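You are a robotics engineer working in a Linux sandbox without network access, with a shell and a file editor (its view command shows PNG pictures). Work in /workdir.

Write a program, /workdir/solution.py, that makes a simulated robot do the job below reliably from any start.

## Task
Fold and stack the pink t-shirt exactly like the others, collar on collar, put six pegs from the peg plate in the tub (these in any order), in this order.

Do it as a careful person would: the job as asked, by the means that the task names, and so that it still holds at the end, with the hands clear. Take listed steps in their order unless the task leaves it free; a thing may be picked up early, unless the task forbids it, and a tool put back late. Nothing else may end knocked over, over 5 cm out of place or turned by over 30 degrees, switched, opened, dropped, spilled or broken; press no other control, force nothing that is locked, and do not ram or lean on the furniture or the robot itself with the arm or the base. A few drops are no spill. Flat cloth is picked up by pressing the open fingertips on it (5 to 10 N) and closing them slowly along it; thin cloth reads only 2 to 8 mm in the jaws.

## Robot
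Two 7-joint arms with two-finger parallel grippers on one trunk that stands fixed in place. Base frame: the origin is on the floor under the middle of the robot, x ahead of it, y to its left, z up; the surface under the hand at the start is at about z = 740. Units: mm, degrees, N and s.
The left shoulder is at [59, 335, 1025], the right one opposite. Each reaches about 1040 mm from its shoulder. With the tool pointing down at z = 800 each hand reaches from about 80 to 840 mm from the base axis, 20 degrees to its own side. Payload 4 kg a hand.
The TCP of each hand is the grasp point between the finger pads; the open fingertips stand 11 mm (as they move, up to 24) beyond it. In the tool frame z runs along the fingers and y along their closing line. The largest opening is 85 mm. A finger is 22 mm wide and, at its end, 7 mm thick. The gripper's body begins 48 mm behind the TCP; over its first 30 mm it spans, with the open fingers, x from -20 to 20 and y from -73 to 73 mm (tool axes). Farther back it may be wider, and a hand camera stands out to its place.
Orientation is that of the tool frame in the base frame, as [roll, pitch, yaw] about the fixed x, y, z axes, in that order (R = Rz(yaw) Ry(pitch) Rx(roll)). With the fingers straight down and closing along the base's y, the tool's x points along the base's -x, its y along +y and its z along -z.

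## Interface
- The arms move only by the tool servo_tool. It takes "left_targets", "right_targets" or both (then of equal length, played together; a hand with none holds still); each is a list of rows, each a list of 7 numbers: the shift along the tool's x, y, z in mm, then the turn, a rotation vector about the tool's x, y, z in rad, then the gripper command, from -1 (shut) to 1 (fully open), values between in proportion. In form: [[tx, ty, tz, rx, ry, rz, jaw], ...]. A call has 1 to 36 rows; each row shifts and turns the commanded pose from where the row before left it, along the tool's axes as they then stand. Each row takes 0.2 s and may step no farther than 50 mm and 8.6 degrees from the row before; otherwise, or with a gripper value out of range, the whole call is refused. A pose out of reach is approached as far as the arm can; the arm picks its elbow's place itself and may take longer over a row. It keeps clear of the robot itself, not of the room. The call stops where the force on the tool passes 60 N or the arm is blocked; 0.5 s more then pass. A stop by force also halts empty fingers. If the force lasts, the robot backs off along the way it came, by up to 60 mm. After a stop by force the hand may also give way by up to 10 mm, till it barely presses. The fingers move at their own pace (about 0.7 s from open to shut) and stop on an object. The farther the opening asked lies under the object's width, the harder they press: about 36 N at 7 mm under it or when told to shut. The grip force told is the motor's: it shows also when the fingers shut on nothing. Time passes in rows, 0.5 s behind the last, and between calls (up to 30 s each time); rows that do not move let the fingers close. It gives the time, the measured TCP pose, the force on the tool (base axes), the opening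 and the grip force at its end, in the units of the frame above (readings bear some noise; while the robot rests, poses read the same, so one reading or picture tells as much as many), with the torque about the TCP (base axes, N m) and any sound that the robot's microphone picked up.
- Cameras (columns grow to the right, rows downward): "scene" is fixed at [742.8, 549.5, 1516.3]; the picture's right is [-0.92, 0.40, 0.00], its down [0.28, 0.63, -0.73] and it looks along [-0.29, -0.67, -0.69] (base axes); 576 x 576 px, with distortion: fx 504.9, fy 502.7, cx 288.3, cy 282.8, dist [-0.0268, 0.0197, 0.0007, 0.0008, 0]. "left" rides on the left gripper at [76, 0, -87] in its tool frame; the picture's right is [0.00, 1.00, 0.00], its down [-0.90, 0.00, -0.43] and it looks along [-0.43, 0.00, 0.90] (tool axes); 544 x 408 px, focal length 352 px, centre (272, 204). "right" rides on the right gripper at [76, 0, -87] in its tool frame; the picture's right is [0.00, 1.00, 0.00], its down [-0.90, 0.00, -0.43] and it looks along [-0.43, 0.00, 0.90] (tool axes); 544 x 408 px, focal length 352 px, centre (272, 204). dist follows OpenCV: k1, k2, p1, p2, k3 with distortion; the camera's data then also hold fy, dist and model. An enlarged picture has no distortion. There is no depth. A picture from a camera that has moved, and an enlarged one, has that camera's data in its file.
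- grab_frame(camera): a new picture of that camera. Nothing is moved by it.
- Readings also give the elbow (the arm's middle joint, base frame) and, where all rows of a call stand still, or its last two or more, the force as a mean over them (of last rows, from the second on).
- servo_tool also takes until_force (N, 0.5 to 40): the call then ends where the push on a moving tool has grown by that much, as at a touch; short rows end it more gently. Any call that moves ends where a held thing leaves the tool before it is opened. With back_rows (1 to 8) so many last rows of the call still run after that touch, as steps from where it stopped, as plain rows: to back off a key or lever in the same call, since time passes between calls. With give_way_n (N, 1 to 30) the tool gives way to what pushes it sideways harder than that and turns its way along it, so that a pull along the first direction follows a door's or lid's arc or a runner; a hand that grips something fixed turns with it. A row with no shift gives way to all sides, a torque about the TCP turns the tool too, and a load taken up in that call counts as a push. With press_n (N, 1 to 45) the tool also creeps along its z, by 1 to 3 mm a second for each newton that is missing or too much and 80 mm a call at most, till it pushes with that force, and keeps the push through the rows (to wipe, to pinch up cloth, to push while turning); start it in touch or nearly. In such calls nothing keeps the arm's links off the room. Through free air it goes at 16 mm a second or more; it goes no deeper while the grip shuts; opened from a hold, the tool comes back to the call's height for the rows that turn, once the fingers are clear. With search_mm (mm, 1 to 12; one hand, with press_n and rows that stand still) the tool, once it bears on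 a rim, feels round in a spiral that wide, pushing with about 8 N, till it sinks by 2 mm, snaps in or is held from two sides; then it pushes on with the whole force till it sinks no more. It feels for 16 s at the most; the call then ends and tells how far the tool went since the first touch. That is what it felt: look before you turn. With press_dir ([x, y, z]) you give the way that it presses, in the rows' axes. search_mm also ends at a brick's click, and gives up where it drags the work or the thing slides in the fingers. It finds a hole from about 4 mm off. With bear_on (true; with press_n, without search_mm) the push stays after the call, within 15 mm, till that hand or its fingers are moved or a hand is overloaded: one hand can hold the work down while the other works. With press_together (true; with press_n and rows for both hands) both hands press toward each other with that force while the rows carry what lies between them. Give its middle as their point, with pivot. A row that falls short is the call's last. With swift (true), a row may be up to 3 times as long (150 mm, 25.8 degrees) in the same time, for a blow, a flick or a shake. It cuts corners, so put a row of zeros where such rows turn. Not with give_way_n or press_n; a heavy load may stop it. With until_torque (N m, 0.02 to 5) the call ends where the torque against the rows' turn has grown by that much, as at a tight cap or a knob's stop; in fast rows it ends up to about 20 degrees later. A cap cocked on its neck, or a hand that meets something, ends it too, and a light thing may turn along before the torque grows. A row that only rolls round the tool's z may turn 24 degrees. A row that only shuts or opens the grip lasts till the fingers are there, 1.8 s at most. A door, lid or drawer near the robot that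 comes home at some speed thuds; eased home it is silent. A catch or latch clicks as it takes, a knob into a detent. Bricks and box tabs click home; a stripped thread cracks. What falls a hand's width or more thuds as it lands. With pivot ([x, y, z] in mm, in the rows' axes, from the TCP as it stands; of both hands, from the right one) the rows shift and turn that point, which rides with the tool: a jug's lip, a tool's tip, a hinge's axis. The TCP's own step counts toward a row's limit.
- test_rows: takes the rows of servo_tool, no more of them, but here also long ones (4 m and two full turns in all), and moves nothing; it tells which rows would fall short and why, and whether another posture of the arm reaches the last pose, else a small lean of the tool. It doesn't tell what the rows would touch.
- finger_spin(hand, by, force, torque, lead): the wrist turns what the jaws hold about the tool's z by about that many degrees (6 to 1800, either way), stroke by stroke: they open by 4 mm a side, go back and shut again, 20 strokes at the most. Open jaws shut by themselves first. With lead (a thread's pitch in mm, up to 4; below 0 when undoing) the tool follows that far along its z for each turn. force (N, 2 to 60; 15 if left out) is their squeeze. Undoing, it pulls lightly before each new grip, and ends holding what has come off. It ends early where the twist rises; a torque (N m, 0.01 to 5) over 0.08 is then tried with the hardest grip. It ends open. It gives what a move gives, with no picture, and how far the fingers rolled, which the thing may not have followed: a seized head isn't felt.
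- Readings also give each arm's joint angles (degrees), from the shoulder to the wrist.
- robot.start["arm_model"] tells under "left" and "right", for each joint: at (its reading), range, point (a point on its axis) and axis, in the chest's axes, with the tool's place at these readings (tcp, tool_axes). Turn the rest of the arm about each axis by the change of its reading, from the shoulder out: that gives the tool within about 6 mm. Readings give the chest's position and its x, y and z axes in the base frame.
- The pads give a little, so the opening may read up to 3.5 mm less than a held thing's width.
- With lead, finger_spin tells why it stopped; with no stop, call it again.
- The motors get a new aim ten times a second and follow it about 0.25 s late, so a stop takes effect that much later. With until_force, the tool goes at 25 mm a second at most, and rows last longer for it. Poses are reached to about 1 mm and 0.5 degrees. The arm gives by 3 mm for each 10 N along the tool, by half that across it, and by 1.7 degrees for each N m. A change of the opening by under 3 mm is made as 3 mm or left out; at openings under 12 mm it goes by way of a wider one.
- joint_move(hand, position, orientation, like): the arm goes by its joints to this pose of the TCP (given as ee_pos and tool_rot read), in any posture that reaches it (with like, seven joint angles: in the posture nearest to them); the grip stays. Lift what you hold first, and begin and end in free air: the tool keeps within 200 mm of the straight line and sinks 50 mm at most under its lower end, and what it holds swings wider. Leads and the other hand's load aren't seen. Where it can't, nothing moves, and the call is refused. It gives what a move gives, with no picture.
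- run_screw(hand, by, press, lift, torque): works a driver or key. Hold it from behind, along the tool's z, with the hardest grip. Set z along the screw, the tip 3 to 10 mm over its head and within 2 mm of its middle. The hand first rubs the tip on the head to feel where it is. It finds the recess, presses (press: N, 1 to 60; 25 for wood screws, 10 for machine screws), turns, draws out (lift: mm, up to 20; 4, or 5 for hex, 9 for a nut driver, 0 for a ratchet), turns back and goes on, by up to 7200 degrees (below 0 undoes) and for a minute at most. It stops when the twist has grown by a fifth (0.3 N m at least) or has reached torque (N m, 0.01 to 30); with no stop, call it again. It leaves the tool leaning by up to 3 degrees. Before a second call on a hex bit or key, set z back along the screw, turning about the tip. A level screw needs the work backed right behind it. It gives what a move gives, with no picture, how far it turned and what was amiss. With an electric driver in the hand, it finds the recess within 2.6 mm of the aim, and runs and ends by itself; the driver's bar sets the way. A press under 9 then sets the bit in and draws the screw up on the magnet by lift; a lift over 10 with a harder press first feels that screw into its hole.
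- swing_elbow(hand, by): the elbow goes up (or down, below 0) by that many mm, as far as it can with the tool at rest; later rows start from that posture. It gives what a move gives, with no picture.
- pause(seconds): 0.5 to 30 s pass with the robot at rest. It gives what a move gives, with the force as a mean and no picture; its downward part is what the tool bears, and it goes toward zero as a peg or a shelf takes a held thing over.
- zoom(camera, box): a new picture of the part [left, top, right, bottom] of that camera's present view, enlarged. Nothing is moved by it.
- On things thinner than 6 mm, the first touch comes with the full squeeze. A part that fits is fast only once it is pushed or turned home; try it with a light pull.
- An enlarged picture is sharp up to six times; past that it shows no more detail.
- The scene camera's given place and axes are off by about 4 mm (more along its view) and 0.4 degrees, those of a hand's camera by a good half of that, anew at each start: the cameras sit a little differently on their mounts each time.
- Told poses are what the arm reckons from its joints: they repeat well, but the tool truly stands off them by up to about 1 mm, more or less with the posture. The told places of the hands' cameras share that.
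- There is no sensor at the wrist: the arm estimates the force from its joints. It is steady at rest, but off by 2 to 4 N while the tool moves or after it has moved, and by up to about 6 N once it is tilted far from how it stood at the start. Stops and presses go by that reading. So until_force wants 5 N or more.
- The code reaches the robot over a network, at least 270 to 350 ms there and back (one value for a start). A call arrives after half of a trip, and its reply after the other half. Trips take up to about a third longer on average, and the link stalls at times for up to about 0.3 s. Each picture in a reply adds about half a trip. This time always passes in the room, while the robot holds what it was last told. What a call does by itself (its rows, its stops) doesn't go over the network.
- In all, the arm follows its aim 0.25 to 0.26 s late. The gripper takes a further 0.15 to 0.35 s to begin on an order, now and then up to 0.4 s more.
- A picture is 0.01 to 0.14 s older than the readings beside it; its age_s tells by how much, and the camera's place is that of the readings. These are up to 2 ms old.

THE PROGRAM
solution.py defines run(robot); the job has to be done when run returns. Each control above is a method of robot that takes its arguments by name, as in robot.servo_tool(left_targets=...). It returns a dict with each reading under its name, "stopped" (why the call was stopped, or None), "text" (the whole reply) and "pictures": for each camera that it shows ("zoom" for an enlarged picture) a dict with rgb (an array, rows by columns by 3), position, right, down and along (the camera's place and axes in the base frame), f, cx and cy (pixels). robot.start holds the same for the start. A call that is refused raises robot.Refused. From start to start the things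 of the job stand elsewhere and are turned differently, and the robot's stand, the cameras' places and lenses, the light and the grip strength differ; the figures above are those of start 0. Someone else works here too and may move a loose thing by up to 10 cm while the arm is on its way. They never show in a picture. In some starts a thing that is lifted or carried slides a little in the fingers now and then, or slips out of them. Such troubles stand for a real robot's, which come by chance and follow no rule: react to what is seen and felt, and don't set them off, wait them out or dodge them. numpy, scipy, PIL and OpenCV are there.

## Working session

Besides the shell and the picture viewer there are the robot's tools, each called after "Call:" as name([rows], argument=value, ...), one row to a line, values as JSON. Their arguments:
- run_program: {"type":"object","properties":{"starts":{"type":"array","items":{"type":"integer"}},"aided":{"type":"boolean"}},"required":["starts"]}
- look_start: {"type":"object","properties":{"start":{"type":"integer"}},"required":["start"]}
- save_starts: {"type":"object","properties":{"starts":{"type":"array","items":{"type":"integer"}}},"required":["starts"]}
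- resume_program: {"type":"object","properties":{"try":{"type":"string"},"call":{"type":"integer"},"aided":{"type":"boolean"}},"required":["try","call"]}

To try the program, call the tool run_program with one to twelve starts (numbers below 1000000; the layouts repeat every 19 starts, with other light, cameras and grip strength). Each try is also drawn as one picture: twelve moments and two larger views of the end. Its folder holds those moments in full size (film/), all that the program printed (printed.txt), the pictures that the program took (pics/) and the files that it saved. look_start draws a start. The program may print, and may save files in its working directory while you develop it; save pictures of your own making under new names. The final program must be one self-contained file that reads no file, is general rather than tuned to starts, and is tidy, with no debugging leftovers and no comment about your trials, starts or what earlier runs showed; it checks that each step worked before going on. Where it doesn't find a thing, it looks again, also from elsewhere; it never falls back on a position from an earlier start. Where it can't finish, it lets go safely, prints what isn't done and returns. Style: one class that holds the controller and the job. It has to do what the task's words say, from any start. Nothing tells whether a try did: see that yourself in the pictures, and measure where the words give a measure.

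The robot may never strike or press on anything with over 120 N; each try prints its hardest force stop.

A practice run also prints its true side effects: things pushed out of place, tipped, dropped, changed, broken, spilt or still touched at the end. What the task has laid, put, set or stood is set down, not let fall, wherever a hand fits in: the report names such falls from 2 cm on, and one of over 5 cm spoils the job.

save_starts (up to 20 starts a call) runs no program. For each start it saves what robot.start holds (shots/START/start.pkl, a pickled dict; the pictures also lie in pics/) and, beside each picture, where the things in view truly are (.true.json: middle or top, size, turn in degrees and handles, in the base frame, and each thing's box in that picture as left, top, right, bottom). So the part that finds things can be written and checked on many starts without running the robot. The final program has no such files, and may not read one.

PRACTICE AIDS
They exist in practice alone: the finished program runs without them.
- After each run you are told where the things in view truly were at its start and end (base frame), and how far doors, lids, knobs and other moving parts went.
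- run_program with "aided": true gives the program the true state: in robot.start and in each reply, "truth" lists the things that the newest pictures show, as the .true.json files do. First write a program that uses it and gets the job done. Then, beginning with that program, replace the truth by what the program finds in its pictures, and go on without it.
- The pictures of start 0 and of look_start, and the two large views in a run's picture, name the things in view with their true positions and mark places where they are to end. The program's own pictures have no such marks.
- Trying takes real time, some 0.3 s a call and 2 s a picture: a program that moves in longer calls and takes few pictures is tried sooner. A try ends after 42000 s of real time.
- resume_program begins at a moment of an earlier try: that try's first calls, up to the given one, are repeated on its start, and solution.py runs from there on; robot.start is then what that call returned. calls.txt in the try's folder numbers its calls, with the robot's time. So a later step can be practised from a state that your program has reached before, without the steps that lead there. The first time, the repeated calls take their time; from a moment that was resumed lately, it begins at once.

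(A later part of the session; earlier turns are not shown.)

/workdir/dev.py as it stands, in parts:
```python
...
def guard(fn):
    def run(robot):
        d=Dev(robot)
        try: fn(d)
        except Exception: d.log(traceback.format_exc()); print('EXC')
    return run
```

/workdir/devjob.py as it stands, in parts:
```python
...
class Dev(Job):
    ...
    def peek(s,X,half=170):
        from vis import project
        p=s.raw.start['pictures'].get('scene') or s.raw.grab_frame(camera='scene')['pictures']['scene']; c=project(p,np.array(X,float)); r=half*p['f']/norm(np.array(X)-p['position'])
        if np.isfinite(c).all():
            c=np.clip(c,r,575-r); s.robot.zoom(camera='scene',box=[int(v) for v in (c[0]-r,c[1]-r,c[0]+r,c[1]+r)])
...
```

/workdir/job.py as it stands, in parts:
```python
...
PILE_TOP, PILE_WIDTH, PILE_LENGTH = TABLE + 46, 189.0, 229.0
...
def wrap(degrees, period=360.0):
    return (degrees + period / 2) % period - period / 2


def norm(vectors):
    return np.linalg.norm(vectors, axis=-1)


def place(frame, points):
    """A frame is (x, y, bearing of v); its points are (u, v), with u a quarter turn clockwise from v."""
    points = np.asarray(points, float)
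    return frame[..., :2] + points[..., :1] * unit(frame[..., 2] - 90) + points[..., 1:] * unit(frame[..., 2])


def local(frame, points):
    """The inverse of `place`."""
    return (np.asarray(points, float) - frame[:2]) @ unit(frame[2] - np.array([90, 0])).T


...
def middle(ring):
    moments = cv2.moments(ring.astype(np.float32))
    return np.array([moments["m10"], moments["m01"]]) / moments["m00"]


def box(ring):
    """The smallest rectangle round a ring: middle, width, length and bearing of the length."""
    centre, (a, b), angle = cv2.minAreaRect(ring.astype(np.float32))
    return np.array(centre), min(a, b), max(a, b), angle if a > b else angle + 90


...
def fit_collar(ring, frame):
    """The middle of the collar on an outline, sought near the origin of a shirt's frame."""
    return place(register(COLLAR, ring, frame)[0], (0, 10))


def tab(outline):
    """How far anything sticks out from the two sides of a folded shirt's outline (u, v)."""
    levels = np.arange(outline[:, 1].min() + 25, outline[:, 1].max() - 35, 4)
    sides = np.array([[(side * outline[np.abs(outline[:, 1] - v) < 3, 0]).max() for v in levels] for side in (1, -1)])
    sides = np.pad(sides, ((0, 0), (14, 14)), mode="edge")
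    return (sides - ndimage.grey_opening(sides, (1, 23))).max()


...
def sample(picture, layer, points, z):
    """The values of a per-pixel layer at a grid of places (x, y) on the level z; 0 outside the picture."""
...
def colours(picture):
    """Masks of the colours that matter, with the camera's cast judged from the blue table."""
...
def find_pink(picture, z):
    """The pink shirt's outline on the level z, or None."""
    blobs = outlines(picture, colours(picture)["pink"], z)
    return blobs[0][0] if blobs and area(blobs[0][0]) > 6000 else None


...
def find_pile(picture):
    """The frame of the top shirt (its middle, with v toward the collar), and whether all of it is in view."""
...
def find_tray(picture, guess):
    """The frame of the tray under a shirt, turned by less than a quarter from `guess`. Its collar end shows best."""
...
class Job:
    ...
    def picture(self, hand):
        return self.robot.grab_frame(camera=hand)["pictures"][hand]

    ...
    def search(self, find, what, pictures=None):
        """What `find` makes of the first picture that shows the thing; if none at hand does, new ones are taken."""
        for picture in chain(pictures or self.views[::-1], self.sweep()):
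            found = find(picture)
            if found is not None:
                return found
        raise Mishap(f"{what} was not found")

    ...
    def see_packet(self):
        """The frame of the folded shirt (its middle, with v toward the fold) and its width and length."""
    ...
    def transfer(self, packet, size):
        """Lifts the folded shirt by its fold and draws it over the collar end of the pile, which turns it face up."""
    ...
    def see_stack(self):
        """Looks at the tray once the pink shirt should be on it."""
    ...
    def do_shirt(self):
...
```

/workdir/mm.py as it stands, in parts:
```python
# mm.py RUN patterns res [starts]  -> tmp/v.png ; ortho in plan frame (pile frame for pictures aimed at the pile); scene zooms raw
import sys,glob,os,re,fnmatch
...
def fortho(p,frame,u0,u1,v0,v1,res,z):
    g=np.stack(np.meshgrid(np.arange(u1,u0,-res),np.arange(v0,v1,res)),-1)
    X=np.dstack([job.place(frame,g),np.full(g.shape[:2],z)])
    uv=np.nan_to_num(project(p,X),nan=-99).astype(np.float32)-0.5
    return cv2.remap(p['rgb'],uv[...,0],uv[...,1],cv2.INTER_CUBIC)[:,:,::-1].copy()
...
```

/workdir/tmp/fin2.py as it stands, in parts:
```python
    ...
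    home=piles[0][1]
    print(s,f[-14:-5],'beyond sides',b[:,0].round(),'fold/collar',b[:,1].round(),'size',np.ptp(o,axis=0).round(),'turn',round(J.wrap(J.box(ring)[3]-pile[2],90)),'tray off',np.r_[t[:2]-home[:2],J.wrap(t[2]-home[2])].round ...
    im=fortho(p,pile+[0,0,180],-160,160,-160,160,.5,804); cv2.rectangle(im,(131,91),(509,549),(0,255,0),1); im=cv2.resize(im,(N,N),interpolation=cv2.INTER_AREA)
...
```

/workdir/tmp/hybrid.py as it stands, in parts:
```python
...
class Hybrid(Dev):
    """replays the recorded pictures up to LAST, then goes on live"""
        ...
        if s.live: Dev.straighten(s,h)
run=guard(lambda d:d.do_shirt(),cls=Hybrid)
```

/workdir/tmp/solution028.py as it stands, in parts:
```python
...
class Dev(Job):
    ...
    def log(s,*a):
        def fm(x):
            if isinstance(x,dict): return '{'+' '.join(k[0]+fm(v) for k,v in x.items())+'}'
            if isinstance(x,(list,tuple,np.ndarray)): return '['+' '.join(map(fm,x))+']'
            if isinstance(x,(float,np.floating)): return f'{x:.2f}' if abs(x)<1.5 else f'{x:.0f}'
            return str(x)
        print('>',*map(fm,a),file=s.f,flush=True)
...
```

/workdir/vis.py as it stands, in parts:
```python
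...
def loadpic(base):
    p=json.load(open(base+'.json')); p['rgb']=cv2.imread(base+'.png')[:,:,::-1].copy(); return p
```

```bash
cd /workdir && cat tmp/stacks.py; cat > tmp/pleat.py <<'E'
import sys,glob,os,pickle; sys.path.insert(0,'/workdir'); sys.path.insert(0,'/workdir/tmp')
import numpy as np, cv2
from job import *
from vis import loadpic
def collect(run):
    S={}
    for r in sorted(glob.glob(f'runs/{run}_start*')):
        s=r.split('start')[1]; piles=[]; stacks=[]
        for f in sorted(glob.glob(r+'/pics/*.json')):
            if 'scene' in f or '/000_' in f or 'true' in f: continue
            p=loadpic(f[:-5]); p={k:(np.array(v) if isinstance(v,list) else v) for k,v in p.items()}
            fr,whole=find_pile(p)
            if fr is not None and whole:
                t=find_tray(p,fr)
                if t is not None and p['position'][2]<1330: piles.append((fr,t,f))
                continue
            ring=find_pink(p,PILE_TOP+18)
            if ring is not None and piles and p['position'][2]<1400:
                c=box(ring)[0]; fr,t0,_=piles[-1]
                for turn in (t0[2],piles[0][1][2]):
                    t=find_tray(p,np.r_[c,turn])
                    if t is not None and norm(t[:2]-c)<60 and abs(wrap(t[2]-turn))<40:
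                        if turn==t0[2] and abs(wrap(t0[2]-piles[0][1][2]))>30 and norm(t[:2]-piles[0][1][:2])<12 and abs(wrap(t[2]-piles[0][1][2],180))<5 and stacks and stacks[-1][3]==len(piles): continue
                        stacks.append((p,np.r_[place(t,local(t0,fr[:2])),fr[2]+t[2]-t0[2]],f,len(piles))); break
        if stacks: S[run+'_'+s]=stacks
    return S
if __name__=='__main__':
    S=pickle.load(open('tmp/stacks.pkl','rb'))
    for run in sys.argv[1:]: S.update(collect(run))
    pickle.dump(S,open('tmp/stacks2.pkl','wb')); print(len(S),{k:len(v) for k,v in S.items()})
E
time python3 tmp/pleat.py 049 050
```

```text
# all see_stack sightings (picture, pile frame) of the recorded runs
import sys; sys.path.insert(0,'/workdir'); sys.path.insert(0,'/workdir/tmp')
from collar import *
Pp=lambda d:{k:(np.array(v) if isinstance(v,list) else v) for k,v in d['pic'].items()}
class K(G):
    def see_stack(s):
        G.see_stack(s); s.S=getattr(s,'S',[])+[(s.lastpic,s.pile.copy(),s.tray.copy())]
out={}
for run in ('025','028','038','041','047'):
    for st,r in runs(run):
        if os.path.exists(r+'/log.txt'):
            D=[pickle.load(open(f,'rb')) for f in sorted(glob.glob(r+'/p*.pkl'))]
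            S=[(Pp(d),D[i+1]['pile'],None) for i,d in enumerate(D[:-1]) if 'see_stack' in d['stage']]
            k=[i for i,d in enumerate(D[:-1]) if 'see_stack' in d['stage']]
            if run=='041' and k:
                t=max(i for i,d in enumerate(D) if 'see_packet' in d['stage']); S=[x for i,x in zip(k,S) if i>t]
        else:
            j=K(r); j.old=run<'040'
            try: j.do_shirt()
            except (Stop,Mishap): pass
            S=getattr(j,'S',[])
        if S: out[run+'_'+st]=S
pickle.dump(out,open('tmp/stacks.pkl','wb'))
73 {'025_266': 2, '025_268': 2, '025_272': 5, '025_276': 2, '025_277': 4, '025_281': 2, '025_289': 2, '025_291': 4, '025_293': 2, '025_296': 4, '025_297': 2, '025_302': 2, '028_307': 2, '028_309': 2, '028_310': 4, '028_311': 2, '028_313': 2, '028_315': 4, '028_316': 2, '028_321': 2, '028_322': 2, '028_329': 4, '028_334': 4, '038_1717': 2, '038_4768': 2, '038_14774': 4, '038_19016': 2, '038_58904': 2, '038_97851': 2, '038_228022': 2, '038_380225': 2, '038_503513': 2, '038_633337': 2, '041_406': 1, '041_407': 1, '041_408': 1, '041_411': 1, '041_412': 1, '041_414': 2, '047_401': 2, '047_406': 2, '047_429': 4, '047_1000': 2, '047_1009': 2, '047_1015': 2, '047_1018': 7, '047_1026': 5, '047_1041': 2, '047_1051': 4, '047_1054': 2, '047_1071': 2, '049_1011': 4, '049_1013': 6, '049_1018': 4, '049_1021': 2, '049_1041': 2, '049_1047': 4, '049_1048': 2, '049_1051': 4, '049_1065': 2, '049_1094': 1, '050_2001': 4, '050_2006': 4, '050_2014': 2, '050_2015': 2, '050_2016': 2, '050_2017': 2, '050_2018': 2, '050_2019': 2, '050_2021': 2, '050_2022': 2, '050_2023': 2, '050_2024': 2}
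real	2m56.422s
user	2m47.372s
sys	0m7.391s
```

```bash
cd /workdir && cat > tmp/pleat2.py <<'E'
import sys,pickle; sys.path.insert(0,'/workdir'); sys.path.insert(0,'/workdir/tmp')
from job import *
from mm import fortho
def pleat(picture,pile,ring):
    u,v=np.meshgrid(np.arange(-60,61,2.0),np.arange(-125,60.0))
    o=local(pile,ring)
    shade=np.log(picture["rgb"][...,1]+4.0); best=0
    for slope in np.arange(-.4,.41,.08):
        pts=place(pile,np.dstack([u,v+slope*u]))
        im=sample(picture,shade,pts,PILE_TOP+18)
        ok=ndimage.binary_erosion(sample(picture,colours(picture)['pink'],pts,PILE_TOP+18)>.5,iterations=9,border_value=1) if False else (v+slope*u>o[:,1].min()+24)&(v+slope*u<o[:,1].max()-100)
        r=ndimage.gaussian_filter(im,(2,1.5),order=(2,0),mode='nearest')*ok
        r=ndimage.percentile_filter(r,30,size=(1,25),mode='constant')
        best=max(best,r.max())
    return best*1000
S=pickle.load(open('tmp/stacks2.pkl','rb')); R=[]
for n,s in S.items():
    for k in sorted({0,len(s)-1}):
        p,pile=s[k][:2]; ring=find_pink(p,PILE_TOP+18)
        if ring is None or norm(middle(ring)-pile[:2])>40: continue
        R.append((pleat(p,pile,ring),n,k))
R.sort(reverse=True); print([(round(a,1),n,k) for a,n,k in R[:30]]); print(len(R),np.percentile([r[0] for r in R],[25,50,75,90]))
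cols=[]
for a,n,k in R[:24]:
    p,pile=S[n][k][:2]; im=cv2.resize(fortho(p,pile+[0,0,180],-140,140,-140,140,.5,804),(300,300),interpolation=cv2.INTER_AREA); cv2.putText(im,f'{n} {k} {a:.1f}',(2,14),0,.5,(0,255,255),1); cols.append(im)
cv2.imwrite('tmp/v.png',np.vstack([np.hstack(cols[i:i+6]) for i in range(0,24,6)]))
E
python3 tmp/pleat2.py
```

```text
[(np.float32(29.8), '047_1018', 6), (np.float32(18.8), '038_503513', 1), (np.float32(17.9), '049_1018', 3), (np.float32(16.9), '049_1018', 0), (np.float32(14.3), '025_276', 0), (np.float32(11.4), '038_503513', 0), (np.float32(10.6), '050_2018', 1), (np.float32(10.1), '050_2016', 0), (np.float32(9.1), '050_2017', 0), (np.float32(8.5), '028_316', 1), (np.float32(7.5), '050_2018', 0), (np.float32(7.1), '049_1013', 5), (np.float32(7.1), '028_309', 0), (np.float32(7.0), '049_1047', 3), (np.float32(7.0), '028_311', 0), (np.float32(6.6), '047_1026', 0), (np.float32(6.1), '050_2001', 0), (np.float32(5.6), '025_297', 1), (np.float32(5.5), '047_401', 0), (np.float32(4.7), '050_2017', 1), (np.float32(4.6), '049_1041', 0), (np.float32(4.5), '050_2016', 1), (np.float32(4.2), '028_309', 1), (np.float32(4.1), '050_2014', 1), (np.float32(4.1), '047_406', 1), (np.float32(4.0), '049_1094', 0), (np.float32(3.8), '038_633337', 0), (np.float32(3.6), '050_2014', 0), (np.float32(3.5), '025_291', 3), (np.float32(3.5), '047_401', 1)]
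114 [2.18253922 2.68052793 3.51015365 7.11672463]
```

View /workdir/tmp/v.png

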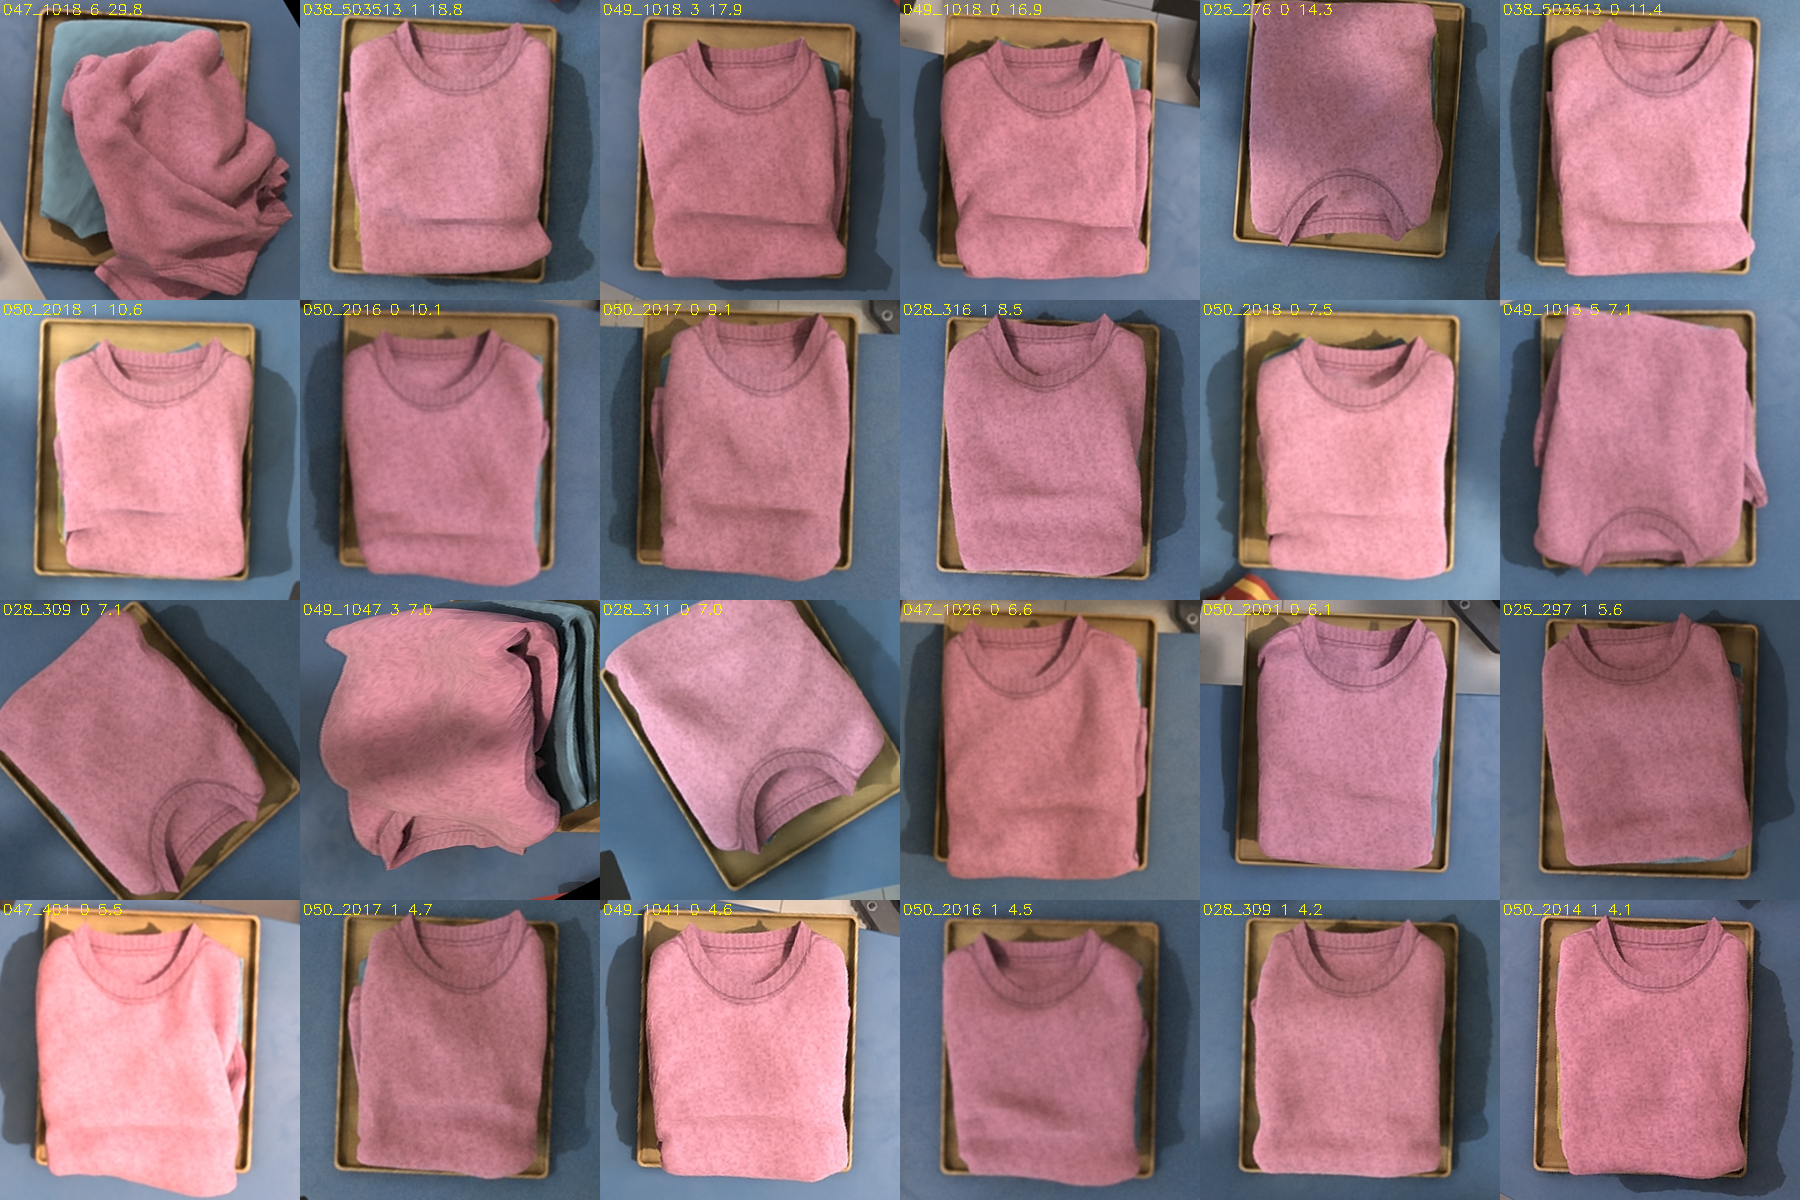

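```bash
cd /workdir; cat devjob.py | head -90; cat tmp/watch.py; cat tmp/pk.py; for s in 2018 2016 2017 2021 2006 2001 2014; do echo $s; grep -n grab_frame runs/050_start$s/calls.txt | awk '{print $1}' | cut -d: -f1 | tr '\n' ' '; echo; ls runs/050_start$s/pics | grep png | grep -v ^000 | cut -c1-3 | tr '\n' ' '; echo; done
```

```text
import os,re,time,pickle,traceback,sys,numpy as np,cv2
from job import *
import job
class Spy:
    def __init__(s,robot,d): s.r=robot; s.d=d; s.Refused=robot.Refused; s.start=robot.start
    def __getattr__(s,n):
        def call(**k):
            try: r=getattr(s.r,n)(**k)
            except s.Refused as e: s.d.log('REFUSED',n,str(e)[:200]); raise
            s.d.after(n,k,r); return r
        return call
def stage():
    f=sys._getframe(); names=[]
    while f:
        if f.f_code.co_filename.endswith('job.py') and 'devjob' not in f.f_code.co_filename: names.append(f.f_code.co_name)
        f=f.f_back
    return [n for n in names[::-1] if n not in('run','do_shirt','move','picture','view_patch','view','retry','<lambda>','flatten','fold_sides','<listcomp>','<dictcomp>')]
class Dev(Job):
    def __init__(s,robot,K=None):
        s.t0=time.time(); s.f=open('log.txt','a'); s.start=int(re.search(r'start(\d+)',os.getcwd()).group(1)); s.np=0; s.nc=0; s.truth={}; s.raw=robot
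        Job.__init__(s,Spy(robot,s))
    def log(s,*a):
        def fm(x):
            if isinstance(x,dict): return '{'+' '.join(k[0]+fm(v) for k,v in x.items())+'}'
            if isinstance(x,(list,tuple,np.ndarray)): return '['+' '.join(map(fm,x))+']'
            if isinstance(x,(float,np.floating)): return f'{x:.2f}' if abs(x)<1.5 else f'{x:.0f}'
            return str(x)
        print('>',*map(fm,a),file=s.f,flush=True)
    def after(s,n,k,l):
        s.nc+=1; st=stage(); i=lambda v:' '.join(str(int(round(x))) for x in v)
        for t in l.get('truth') or []: s.truth[t['name']]=t
        if n in('grab_frame','zoom'):
            p=next(iter(l['pictures'].values())); name=f'p{s.np:02d}_{st[0] if st else "dev"}'; s.np+=1
            pickle.dump({'pic':p,'truth':l.get('truth'),'plan':s.plan,'pile':s.pile,'frame':s.frame,'stage':st},open(name+'.pkl','wb'))
            t=s.truth.get('pink t-shirt'); print(f'{s.nc:3d} PIC',name,('C '+', '.join(i(c) for c in t['own_corners']+[t['neck'],t['centre']])+f" top{t['top_z']:.0f} open{t['lies_open']}") if t and 'peg' not in name else '',file=s.f,flush=True); return
        msg=[(l['stopped'] or '')[:100]]+[k[:12]+':'+str(v)[:140] for k,v in l.items() if 'out of reach' in k or 'sound' in k]
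        hs=[h for h in HANDS if h+'_targets' in k or k.get('hand')==h] or HANDS
        print(f"{s.nc:3d} {time.time()-s.t0:4.0f} t{l['time_s']:5.1f} {n[:2]} {'.'.join(x[:9] for x in st):20}",*(f"|{h[0]} {i(l[h+'_ee_pos'])} F {i(l[h+'_contact_force'])} o{l[h+'_opening']:.1f} J {i(l[h+'_joint angles'][::2])}" for h in hs),*msg,file=s.f,flush=True)
    def release(s):
        print('RELEASE',traceback.format_exc()[-700:],file=s.f,flush=True); Job.release(s)
    def peek(s,X,half=170):
        from vis import project
        p=s.raw.start['pictures'].get('scene') or s.raw.grab_frame(camera='scene')['pictures']['scene']; c=project(p,np.array(X,float)); r=half*p['f']/norm(np.array(X)-p['position'])
        if np.isfinite(c).all():
            c=np.clip(c,r,575-r); s.robot.zoom(camera='scene',box=[int(v) for v in (c[0]-r,c[1]-r,c[0]+r,c[1]+r)])
    def peek_hang(s):
        t=(s.tip('left')+s.tip('right'))/2; s.peek(t-(0,0,100),220)
def guard(fn,K=lambda start:{},cls=Dev):
    def run(robot):
        d=cls(robot); job.__dict__.update(K(d.start)); d.log('K',{})
        print(K(d.start),file=d.f)
        try: fn(d)
        except Exception: print(traceback.format_exc(),file=d.f,flush=True); print('EXC')
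    return run
def restore(d,folder):
    """dev only: rebuild what the survey of an earlier try found"""
    import glob
    D=[pickle.load(open(f,'rb')) for f in sorted(glob.glob(f'/workdir/runs/{folder}/p*survey.pkl'))]
    for x in D: d.chart(x['pic'])
    L=pickle.load(open(sorted(glob.glob(f'/workdir/runs/{folder}/p*see_shirt.pkl'))[0],'rb'))
    d.plan,d.pile=L['plan'],L['pile']; d.folder=d.best_hand(*(d.spot(u,v) for u in(-150,150) for v in(100,400)))
def restore_at(d,folder,name):
    restore(d,folder); L=pickle.load(open(f'/workdir/runs/{folder}/{name}.pkl','rb')); d.pile,d.frame=L['pile'],L['frame']; return L
def restore_pics(d,folder,survey,flat,pile):
    """dev only: rebuild the state of a run of the final file from its pics (numbers)"""
    import glob
    from vis import loadpic
    def L(n):
        p=loadpic(glob.glob(f'/workdir/runs/{folder}/pics/{n:03d}_*.json')[0][:-5]); return {k:(np.array(v) if isinstance(v,list) else v) for k,v in p.items()}
    for n in survey: d.chart(L(n))
    d.plan_spread(); d.frame=fit_shirt(find_pink(L(flat),TABLE+6))[0]
    d.pile=find_pile(L(pile))[0]; d.tray=find_tray(L(pile),d.pile); return L
import sys; sys.path.insert(0,'/workdir')
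from devjob import *
class Watch(Dev):
    watch=False
    def move(s,routes,step=48.0,resumes=8,**o):
        if not s.watch or not all(isinstance(r,list) for r in routes.values()) or step not in (40,30): return Dev.move(s,routes,step,resumes,**o)
        n=len(routes['left']); cuts=[0,n] if step==40 else [0,n]
        for a,b in zip(cuts,cuts[1:]):
            Dev.move(s,{h:r[a:b] for h,r in routes.items()},step,resumes,**o)
            if b<n or step==40:
                for h in HANDS: s.picture(h)
        return True
STATE={356:((5,6,11,17,20),64,138)}
def go(d):
    restore_pics(d,f'031_start{d.start}',*STATE[d.start])
    pk=d.see_packet(); d.watch=WATCH; d.transfer(*pk); d.watch=False
    d.see_stack(); d.check_stack()
run=guard(go,cls=Watch)
import sys,glob,pickle,cv2,numpy as np,os
sys.path.insert(0,'/workdir')
from mm import fortho
N=int(os.environ.get('N',380)); P=int(os.environ.get('PER',5)); ims=[]
for r in sys.argv[1:]:
  for f in sorted(glob.glob(f'/workdir/runs/{r}*/p*.pkl'))[eval(os.environ.get('K','slice(None)'))]:
    d=pickle.load(open(f,'rb')); p=d['pic']
    if 'see_stack' in d['stage']:
        im=fortho(p,d['pile']+[0,0,180],-160,160,-160,160,.5,804); cv2.rectangle(im,(131,91),(509,549),(0,255,0),2)
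    elif 'see_packet' in d['stage']: continue
    else: im=p['rgb'][:,:,::-1]
    im=cv2.resize(im,(N,N),interpolation=cv2.INTER_AREA); cv2.putText(im,r[:3]+' '+os.path.basename(f)[:3],(2,14),0,.5,(0,255,255),1); ims.append(im)
while len(ims)%P and len(ims)>P: ims.append(ims[0]*0)
cv2.imwrite('/workdir/tmp/v.png',np.vstack([np.hstack(ims[i:i+P]) for i in range(0,len(ims),P)]))
2018
3 4 7 10 13 16 24 34 45 46 55 63 71 80 88 91 102 106 116 128 132 135 137 143 148 154 159 165 170 176 181 187 192 198 204 
005 006 010 014 017 021 034 049 065 066 078 088 098 108 118 121 134 139 151 164 169 172 174 180 186 192 198 204 209 216 221 228 233 239 246 
2016
3 4 8 12 15 18 26 36 46 47 56 67 75 84 92 95 106 110 122 133 137 140 142 148 153 159 164 170 175 181 186 192 197 203 209 
005 006 011 017 020 024 036 051 065 066 078 092 102 113 122 125 138 143 157 169 173 177 179 185 191 197 203 209 215 221 226 233 238 245 251 
2017
3 4 8 12 15 18 26 36 46 47 56 65 73 82 90 93 104 107 117 128 131 134 136 142 147 153 158 164 169 175 180 186 191 197 204 
005 006 011 017 020 024 036 050 064 065 077 088 098 108 118 121 134 137 149 162 165 168 171 177 183 189 194 201 206 213 218 225 230 237 244 
2021
3 4 7 10 13 16 24 34 45 46 55 63 71 80 88 91 102 106 116 128 132 135 137 143 148 154 159 165 170 176 181 187 192 198 204 
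005 006 010 014 017 021 033 048 064 065 077 086 096 107 117 120 133 138 150 163 168 171 173 179 185 191 197 203 209 215 221 227 232 239 245 
2006
3 4 7 11 15 18 21 24 32 42 52 53 61 69 78 87 95 98 108 120 130 133 144 154 165 175 178 181 183 189 194 200 205 211 216 222 227 233 238 244 250 
005 006 009 015 020 024 027 032 043 059 073 074 085 095 106 117 127 130 141 155 166 169 182 193 206 216 220 223 225 231 237 243 248 255 260 266 272 278 283 290 296 
2001
3 4 7 11 14 17 20 23 31 41 51 52 60 69 78 86 94 97 108 118 128 131 141 151 162 172 175 178 180 186 191 197 202 208 213 219 224 230 235 241 247 
005 006 009 015 018 022 026 030 041 056 070 071 081 093 104 113 123 126 139 151 162 165 177 188 200 211 214 217 219 226 231 238 243 249 255 261 266 273 278 285 291 
2014
3 4 7 11 14 18 22 26 29 37 47 57 58 66 75 83 92 101 105 116 120 130 141 145 148 150 156 161 167 172 178 183 189 194 200 205 211 217 
005 006 010 015 019 024 029 035 039 050 065 078 080 090 101 111 122 133 137 150 154 166 179 183 186 188 195 200 207 212 219 224 230 236 242 248 254 260 
```

```bash
cd /workdir && cat > tmp/layx.py <<'E'
src=open('/workdir/tmp/hybrid.py').read().replace("run=guard(lambda d:d.do_shirt(),cls=Hybrid)","")
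AT={2018:139,2016:143,2017:137,2021:138}
import os,re
_s=int(re.search(r'start(\d+)',os.getcwd()).group(1)); TRY=f'050_start{_s}'; LAST=AT[_s]
exec(src)
import job
class Lay(Hybrid):
    def move(s,routes,step=48.,resumes=8,**o):
        if s.live and WATCH and step==30 and sys._getframe(1).f_code.co_name=='transfer':
            n=len(routes['left'])
            for k in range(n):
                Hybrid.move(s,{h:r[k:k+1] for h,r in routes.items()},step,resumes,**o)
                s.log('aim',s.aim)
                if k: s.peek(np.r_[s.pile[:2],PILE_TOP+60],170)
            return True
        return Hybrid.move(s,routes,step,resumes,**o)
    def lay_on_pile(s):
        s.transfer(*s.see_packet())
        if WATCH: s.peek(np.r_[s.pile[:2],PILE_TOP+60],170)
        s.see_stack(); s.log('pile',s.pile); raise SystemExit
    def move_tray(s,way,look):
        if not s.live: Hybrid.move_tray(s,way,look)
def go(d):
    try: d.do_shirt()
    except SystemExit: pass
run=guard(go,K=lambda s:KK,cls=Lay)
E
cat > tmp/mkx.sh <<'E'
# mkx.sh 'WATCH=..; KK={..}'
{ echo "$1"; cat /workdir/tmp/layx.py; } > /workdir/solution.py
E
sh tmp/mkx.sh 'WATCH=True; KK={}'; cmp job.py tmp/job_v6.py | head -1; grep -c "strips" job.py
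```

```text
job.py tmp/job_v6.py differ: byte 764, line 21
2
```

Call:
resume_program(try="050_start2018", call=106)

```text
start 2018: the program ran to its end; ended at 380 s after 24 calls; force stops 0; side effects: clothes tray was pushed out of place; picture: runs/051_start2018/film.png
truly, at the start (base frame, mm): pink t-shirt middle [737.0, 226.0, 772.0], its own corners (two of the hem, then the upper outer ends) [[816.0, 215.0, 741.0], [743.0, 222.0, 741.0], [708.0, 333.0, 741.0], [776.0, 140.0, 741.0]], the middle of its top edge [659.0, 265.0, 745.0], 21% lying open; peg middle [352.0, 322.0, 752.0], turned 167.0 degrees; tub top [537.0, 311.0, 744.0], turned -1.0 degrees; peg middle [335.0, 248.0, 752.0], turned 171.0 degrees; peg middle [318.0, 174.0, 752.0], turned 164.0 degrees; peg middle [334.0, 209.0, 752.0], turned -13.0 degrees; peg middle [351.0, 283.0, 752.0], turned -15.0 degrees; peg middle [317.0, 135.0, 752.0], turned -10.0 degrees; grooved post middle [500.0, 565.0, 829.0], turned -90.0 degrees; grooved post middle [500.0, 615.0, 829.0], turned -90.0 degrees; peg plate middle [335.0, 228.0, 745.0], turned -13.0 degrees; grooved post middle [500.0, 665.0, 829.0], turned -90.0 degrees; corner knob middle [420.0, 560.0, 752.0], turned -90.0 degrees; corner knob middle [420.0, 615.0, 752.0], turned -90.0 degrees; top frame middle [300.0, 570.0, 745.0], turned -90.0 degrees; tub middle [537.0, 311.0, 778.0], turned -1.0 degrees
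truly, at the end (base frame, mm): pink t-shirt middle [427.0, -436.0, 801.0], its own corners (two of the hem, then the upper outer ends) [[374.0, -513.0, 791.0], [351.0, -436.0, 799.0], [417.0, -500.0, 809.0], [353.0, -401.0, 802.0]], the middle of its top edge [316.0, -471.0, 787.0], 26% lying open; peg middle [352.0, 322.0, 752.0], turned 167.0 degrees; tub top [537.0, 311.0, 744.0], turned -1.0 degrees; peg middle [335.0, 248.0, 752.0], turned 171.0 degrees; peg middle [318.0, 174.0, 752.0], turned 164.0 degrees; peg middle [334.0, 209.0, 752.0], turned -13.0 degrees; peg middle [351.0, 283.0, 752.0], turned -15.0 degrees; peg middle [317.0, 135.0, 752.0], turned -10.0 degrees; folded blue t-shirt middle [410.0, -439.0, 775.0], turned 111.0 degrees; folded yellow t-shirt middle [402.0, -447.0, 754.0], turned 109.0 degrees; clothes tray middle [407.0, -445.0, 746.0], turned 110.0 degrees; tub middle [537.0, 311.0, 778.0], turned -1.0 degrees; peg plate middle [335.0, 228.0, 745.0], turned -13.0 degrees
```

```bash
cd /workdir; grep -v "^> \(pinch\|K\)" runs/051_start2018/log.txt | tail -42 | cut -c1-230; N=460 PER=3 python3 tmp/pk.py 051
```

```text
> edges [184 239 201 125 99]
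> touch {r[15 0.00 0.00]} 1.00
> sleeve tip [-239 119] held -208 124 line 91
> track [0.00 0.00 0.00]
> edges [89 84 82 81 72]
> touch {l[-81 1.24 -8] r[109 -18 51]} 46
> half left 53 420 78 0
> half right -50 418 79 0
> packet [533 -74 189] [176 215] in frame [-92 7] [85 222]
> tray plans [8 10 66]
> tray [374 -430 6] [384 -432 6] [384 -432 -160] [408 -444 -160] grip right [-78 90 0 -12]
> LIVE {l[1.02 -0.24 -0.16 -0.16 -0.00 0.13 0.20] r[-0.14 0.06 0.28 0.26 0.30 -0.08 -0.30]}
> packet [532 -73 189] [176 215] in frame [-92 8] [85 222]
> touch {l[-81 4 -24] r[-81 0.00 -0.00]} 26
  1   12 t335.7 se stack.transfer.pinch_end.pinch |l 431 -14 849 F 0 -1 0 o45.9 J 17 -21 -17 64 |r 455 -149 846 F -1 0 0 o46.4 J 41 24 -18 -89 
  2   23 t339.1 se stack.transfer.pinch_end.pinch |l 430 -15 786 F 0 0 0 o45.9 J 16 -22 -16 66 |r 456 -148 783 F 1 0 2 o46.4 J 38 21 -22 -85 
  3  178 t348.2 se stack.transfer.pinch_end.pinch |l 435 -14 771 F 2 -1 16 o8.1 J 16 -23 -16 66 |r 460 -147 771 F 1 -1 18 o8.1 J 38 19 -24 -84 
> transfer [[65 91] [-62 87]] turn 13 stray -0.17
  4  216 t350.7 se stack.transfer       |l 523 1 999 F 1 -2 1 o7.6 J 14 -17 -13 60 |r 543 -135 992 F -1 1 -1 o7.3 J 38 27 -14 -92 
  5  272 t355.6 se stack.transfer       |l 232 -429 1060 F 0 -2 0 o7.6 J 70 -11 0 -7 |r 277 -561 1053 F -1 0 -1 o7.3 J 4 53 -1 -20 
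  6  291 t357.1 se stack.transfer       |l 233 -432 1005 F -2 -2 1 o7.6 J 70 -11 -1 -6 |r 277 -561 998 F 0 -1 0 o7.3 J 2 53 -4 -16 
> aim {l[232 -432 1004 -69 -3 -26 0.00] r[277 -560 998 -69 0.00 0.00 0.00]}
  7  307 t358.4 se stack.transfer       |l 279 -412 988 F 2 0 0 o7.6 J 72 -5 6 -8 |r 329 -540 979 F 0 0 0 o7.3 J 7 54 -10 -17 
> aim {l[278 -412 987 -69 9 -26 0.00] r[328 -540 980 -69 0.00 0.00 0.00]}
  8 PIC p00_stack 
  9  364 t362.3 se stack.transfer       |l 374 -376 919 F 0 -2 1 o7.6 J 52 -19 -5 12 |r 421 -504 913 F 2 -1 1 o7.3 J 13 48 -13 -31 
> aim {l[374 -375 918 -69 -7 -29 0.00] r[422 -504 913 -69 -16 -6 0.00]}
 10 PIC p01_stack 
 11  409 t365.0 se stack.transfer       |l 434 -354 863 F -2 -2 1 o7.3 J 41 -28 -13 25 |r 482 -480 859 F 0 -1 1 o7.3 J 13 46 -14 -39 
> aim {l[436 -352 861 -69 -20 -34 0.00] r[482 -480 858 -69 -29 -11 0.00]}
 12 PIC p02_stack 
 13  457 t367.6 se stack.transfer       |l 471 -337 823 F -3 -1 0 o7.3 J 35 -31 -15 34 |r 519 -466 820 F 0 -1 2 o7.3 J 12 44 -16 -44 
> aim {l[473 -335 823 -69 -20 -39 0.00] r[520 -465 820 -69 -33 -13 0.00]}
 14 PIC p03_stack 
> laid {l[-69 -20 -39] r[-69 -33 -13]}
 15  513 t371.7 se stack.transfer.leave_sta.let_go |l 490 -322 895 F -1 1 2 o24.3 J 34 -30 -15 31 |r 543 -463 891 F 2 -1 1 o24.0 J 10 44 -14 -44 
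 16 PIC p04_stack 
 17  515 t374.1 se stack.see_stack.alone |l 491 -322 920 F -2 1 1 o24.3 J 32 -33 -17 33 |r 542 -463 919 F 1 -1 2 o24.0 J 10 44 -13 -43 
 18  518 t378.9 se stack.see_stack.alone |l 431 259 1152 F 0 -2 2 o85.3 J 10 -4 5 -15 |r 347 -440 1115 F -1 0 0 o85.3 J 23 34 10 9 
 19 PIC p05_stack 
> tray moved [0.27 -0.23 0.03]
> pile [415 -440 -159]
```

View /workdir/tmp/v.png

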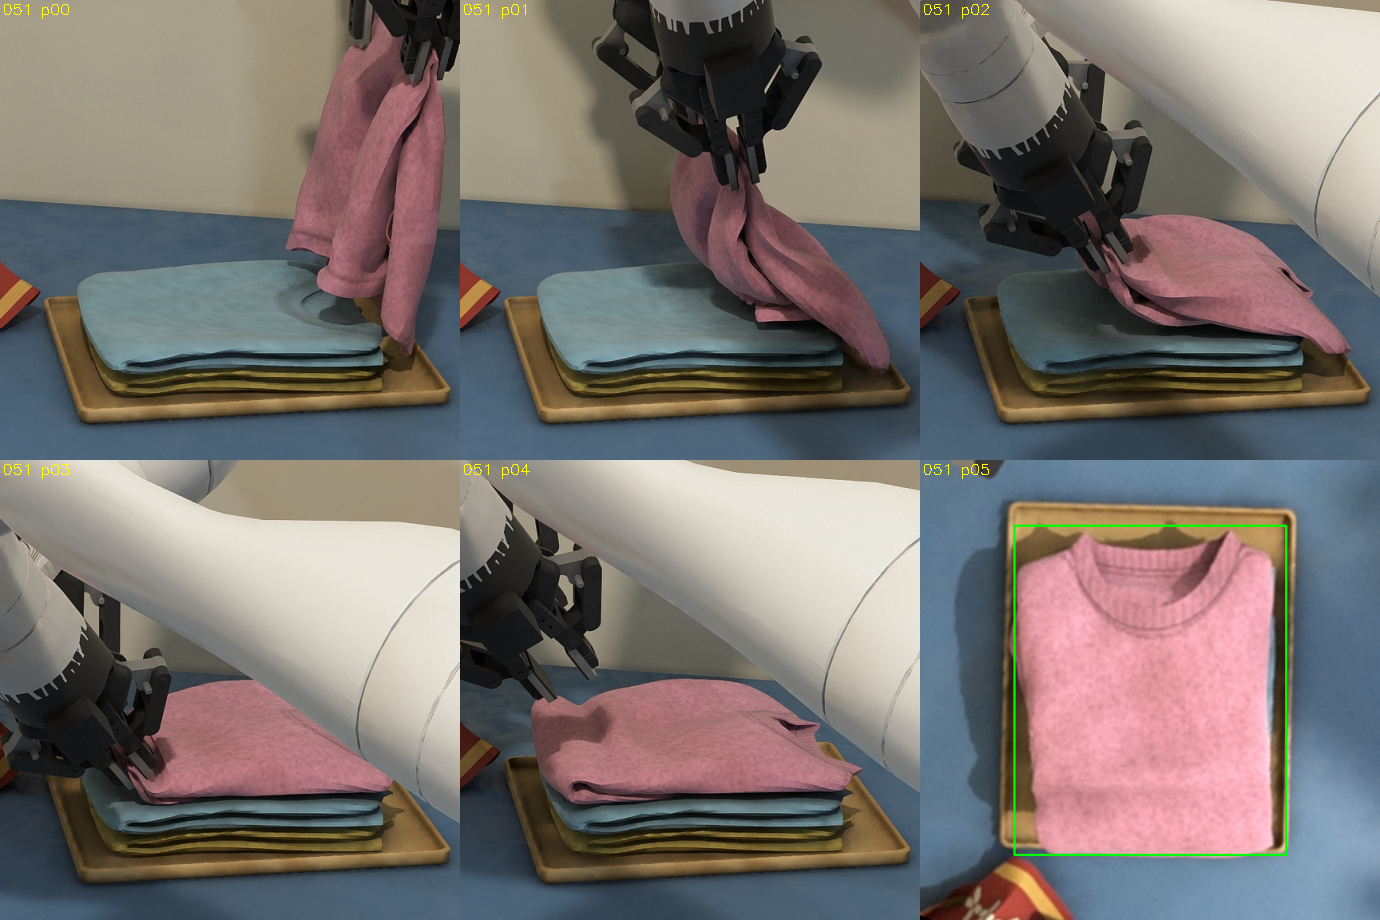

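```bash
cd /workdir && sh tmp/mkx.sh 'WATCH=False; KK={}'
```

```text
(no output)
```

Call:
resume_program(try="050_start2018", call=106)

```text
start 2018: the program ran to its end; ended at 370 s after 10 calls; force stops 0; side effects: clothes tray was pushed out of place; picture: runs/052_start2018/film.png
truly, at the start (base frame, mm): pink t-shirt middle [737.0, 226.0, 772.0], its own corners (two of the hem, then the upper outer ends) [[816.0, 215.0, 741.0], [743.0, 222.0, 741.0], [708.0, 333.0, 741.0], [776.0, 140.0, 741.0]], the middle of its top edge [659.0, 265.0, 745.0], 21% lying open; peg middle [352.0, 322.0, 752.0], turned 167.0 degrees; tub top [537.0, 311.0, 744.0], turned -1.0 degrees; peg middle [335.0, 248.0, 752.0], turned 171.0 degrees; peg middle [318.0, 174.0, 752.0], turned 164.0 degrees; peg middle [334.0, 209.0, 752.0], turned -13.0 degrees; peg middle [351.0, 283.0, 752.0], turned -15.0 degrees; peg middle [317.0, 135.0, 752.0], turned -10.0 degrees; grooved post middle [500.0, 565.0, 829.0], turned -90.0 degrees; grooved post middle [500.0, 615.0, 829.0], turned -90.0 degrees; peg plate middle [335.0, 228.0, 745.0], turned -13.0 degrees; grooved post middle [500.0, 665.0, 829.0], turned -90.0 degrees; corner knob middle [420.0, 560.0, 752.0], turned -90.0 degrees; corner knob middle [420.0, 615.0, 752.0], turned -90.0 degrees; top frame middle [300.0, 570.0, 745.0], turned -90.0 degrees; tub middle [537.0, 311.0, 778.0], turned -1.0 degrees
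truly, at the end (base frame, mm): pink t-shirt middle [428.0, -432.0, 801.0], its own corners (two of the hem, then the upper outer ends) [[377.0, -505.0, 795.0], [357.0, -431.0, 797.0], [405.0, -496.0, 811.0], [358.0, -391.0, 802.0]], the middle of its top edge [315.0, -463.0, 787.0], 26% lying open; peg middle [352.0, 322.0, 752.0], turned 167.0 degrees; tub top [537.0, 311.0, 744.0], turned -1.0 degrees; peg middle [335.0, 248.0, 752.0], turned 171.0 degrees; peg middle [318.0, 174.0, 752.0], turned 164.0 degrees; peg middle [334.0, 209.0, 752.0], turned -13.0 degrees; peg middle [351.0, 283.0, 752.0], turned -15.0 degrees; peg middle [317.0, 135.0, 752.0], turned -10.0 degrees; folded blue t-shirt middle [410.0, -439.0, 775.0], turned 111.0 degrees; folded yellow t-shirt middle [402.0, -447.0, 754.0], turned 109.0 degrees; clothes tray middle [407.0, -445.0, 746.0], turned 110.0 degrees; tub middle [537.0, 311.0, 778.0], turned -1.0 degrees; peg plate middle [335.0, 228.0, 745.0], turned -13.0 degrees
```

```bash
cd /workdir; sh tmp/mkx.sh 'WATCH=False; KK={"STACK_LAY":[(250,190,0),(195,172,0),(100,105,20),(40,56,38),(-4,24,46)]}'
```

```text
(no output)
```

Call:
resume_program(try="050_start2018", call=106)

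```text
start 2018: the program ran to its end; ended at 371 s after 11 calls; force stops 0; side effects: clothes tray was pushed out of place; picture: runs/053_start2018/film.png
truly, at the start (base frame, mm): pink t-shirt middle [737.0, 226.0, 772.0], its own corners (two of the hem, then the upper outer ends) [[816.0, 215.0, 741.0], [743.0, 222.0, 741.0], [708.0, 333.0, 741.0], [776.0, 140.0, 741.0]], the middle of its top edge [659.0, 265.0, 745.0], 21% lying open; peg middle [352.0, 322.0, 752.0], turned 167.0 degrees; tub top [537.0, 311.0, 744.0], turned -1.0 degrees; peg middle [335.0, 248.0, 752.0], turned 171.0 degrees; peg middle [318.0, 174.0, 752.0], turned 164.0 degrees; peg middle [334.0, 209.0, 752.0], turned -13.0 degrees; peg middle [351.0, 283.0, 752.0], turned -15.0 degrees; peg middle [317.0, 135.0, 752.0], turned -10.0 degrees; grooved post middle [500.0, 565.0, 829.0], turned -90.0 degrees; grooved post middle [500.0, 615.0, 829.0], turned -90.0 degrees; peg plate middle [335.0, 228.0, 745.0], turned -13.0 degrees; grooved post middle [500.0, 665.0, 829.0], turned -90.0 degrees; corner knob middle [420.0, 560.0, 752.0], turned -90.0 degrees; corner knob middle [420.0, 615.0, 752.0], turned -90.0 degrees; top frame middle [300.0, 570.0, 745.0], turned -90.0 degrees; tub middle [537.0, 311.0, 778.0], turned -1.0 degrees
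truly, at the end (base frame, mm): pink t-shirt middle [431.0, -430.0, 802.0], its own corners (two of the hem, then the upper outer ends) [[375.0, -498.0, 793.0], [360.0, -429.0, 797.0], [415.0, -497.0, 807.0], [362.0, -390.0, 802.0]], the middle of its top edge [317.0, -464.0, 787.0], 26% lying open; peg middle [352.0, 322.0, 752.0], turned 167.0 degrees; tub top [537.0, 311.0, 744.0], turned -1.0 degrees; peg middle [335.0, 248.0, 752.0], turned 171.0 degrees; peg middle [318.0, 174.0, 752.0], turned 164.0 degrees; peg middle [334.0, 209.0, 752.0], turned -13.0 degrees; peg middle [351.0, 283.0, 752.0], turned -15.0 degrees; peg middle [317.0, 135.0, 752.0], turned -10.0 degrees; folded blue t-shirt middle [410.0, -439.0, 775.0], turned 111.0 degrees; folded yellow t-shirt middle [402.0, -447.0, 754.0], turned 109.0 degrees; clothes tray middle [407.0, -445.0, 746.0], turned 110.0 degrees; tub middle [537.0, 311.0, 778.0], turned -1.0 degrees; peg plate middle [335.0, 228.0, 745.0], turned -13.0 degrees
```

```bash
cd /workdir; cat > tmp/lx.py <<'E'
import sys,glob,pickle; sys.path.insert(0,'/workdir'); sys.path.insert(0,'/workdir/tmp')
from job import *
from mm import fortho
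exec(open('/workdir/tmp/pleat2.py').read().split('S=pickle')[0])
import os
N=int(os.environ.get('N',380)); P=int(os.environ.get('PER',5)); ims=[]
for r in sys.argv[1:]:
    for d in sorted(glob.glob(f'/workdir/runs/{r}_*')):
        D=[pickle.load(open(f,'rb')) for f in sorted(glob.glob(d+'/p*.pkl'))]; D=[x for x in D if 'see_stack' in x['stage']]
        if not D: continue
        p,pile=D[-1]['pic'],D[-1]['pile']; p={k:(np.array(v) if isinstance(v,list) else v) for k,v in p.items()}
        ring=find_pink(p,PILE_TOP+18); o=local(pile,ring); b=np.array([-o.min(0),o.max(0)])-(PILE_WIDTH/2,PILE_LENGTH/2)
        c=local(pile,fit_collar(ring,np.r_[place(pile,(0,o[:,1].max())),pile[2]+180]))[0]; a=pleat(p,pile,ring)
        print(d[14:],'sides',b[:,0].round(),'fold/collar',b[:,1].round(),'collar u %.0f tab %.0f pleat %.1f'%(c,tab(o),a))
        im=fortho(p,pile+[0,0,180],-150,150,-150,150,.5,804); cv2.rectangle(im,(111,71),(489,529),(0,255,0),1)
        im=cv2.resize(im,(N,N),interpolation=cv2.INTER_AREA); cv2.putText(im,d[14:]+' %.1f'%a,(2,14),0,.5,(0,255,255),1); ims.append(im)
while len(ims)%P and len(ims)>P: ims.append(ims[0]*0)
cv2.imwrite('/workdir/tmp/v.png',np.vstack([np.hstack(ims[i:i+P]) for i in range(0,len(ims),P)]))
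E
python3 tmp/lx.py 051 052 053; grep -h "laid\|let_go" runs/05[23]_*/log.txt | cut -c1-200
```

```text
051_start2018 sides [ 3. -8.] fold/collar [ 1. -6.] collar u 4 tab 4 pleat 3.3
052_start2018 sides [1. 2.] fold/collar [ 7. -6.] collar u 13 tab 11 pleat 2.2
053_start2018 sides [-3. -2.] fold/collar [ 11. -11.] collar u 11 tab 6 pleat 5.2
> laid {l[-69 -20 -39] r[-69 -33 -13]}
  7  367 t363.0 se stack.transfer.leave_sta.let_go |l 491 -321 894 F -3 -1 2 o24.0 J 34 -30 -14 31 |r 543 -463 892 F 1 0 1 o24.3 J 10 44 -14 -44 
> laid {l[-69 -26 -47] r[-69 -39 -17]}
  7  296 t359.3 se stack.transfer.leave_sta.let_go |l 496 -318 902 F 0 1 2 o24.0 J 29 -38 -18 36 |r 548 -460 900 F 2 -2 2 o24.3 J 13 47 -10 -46 
```

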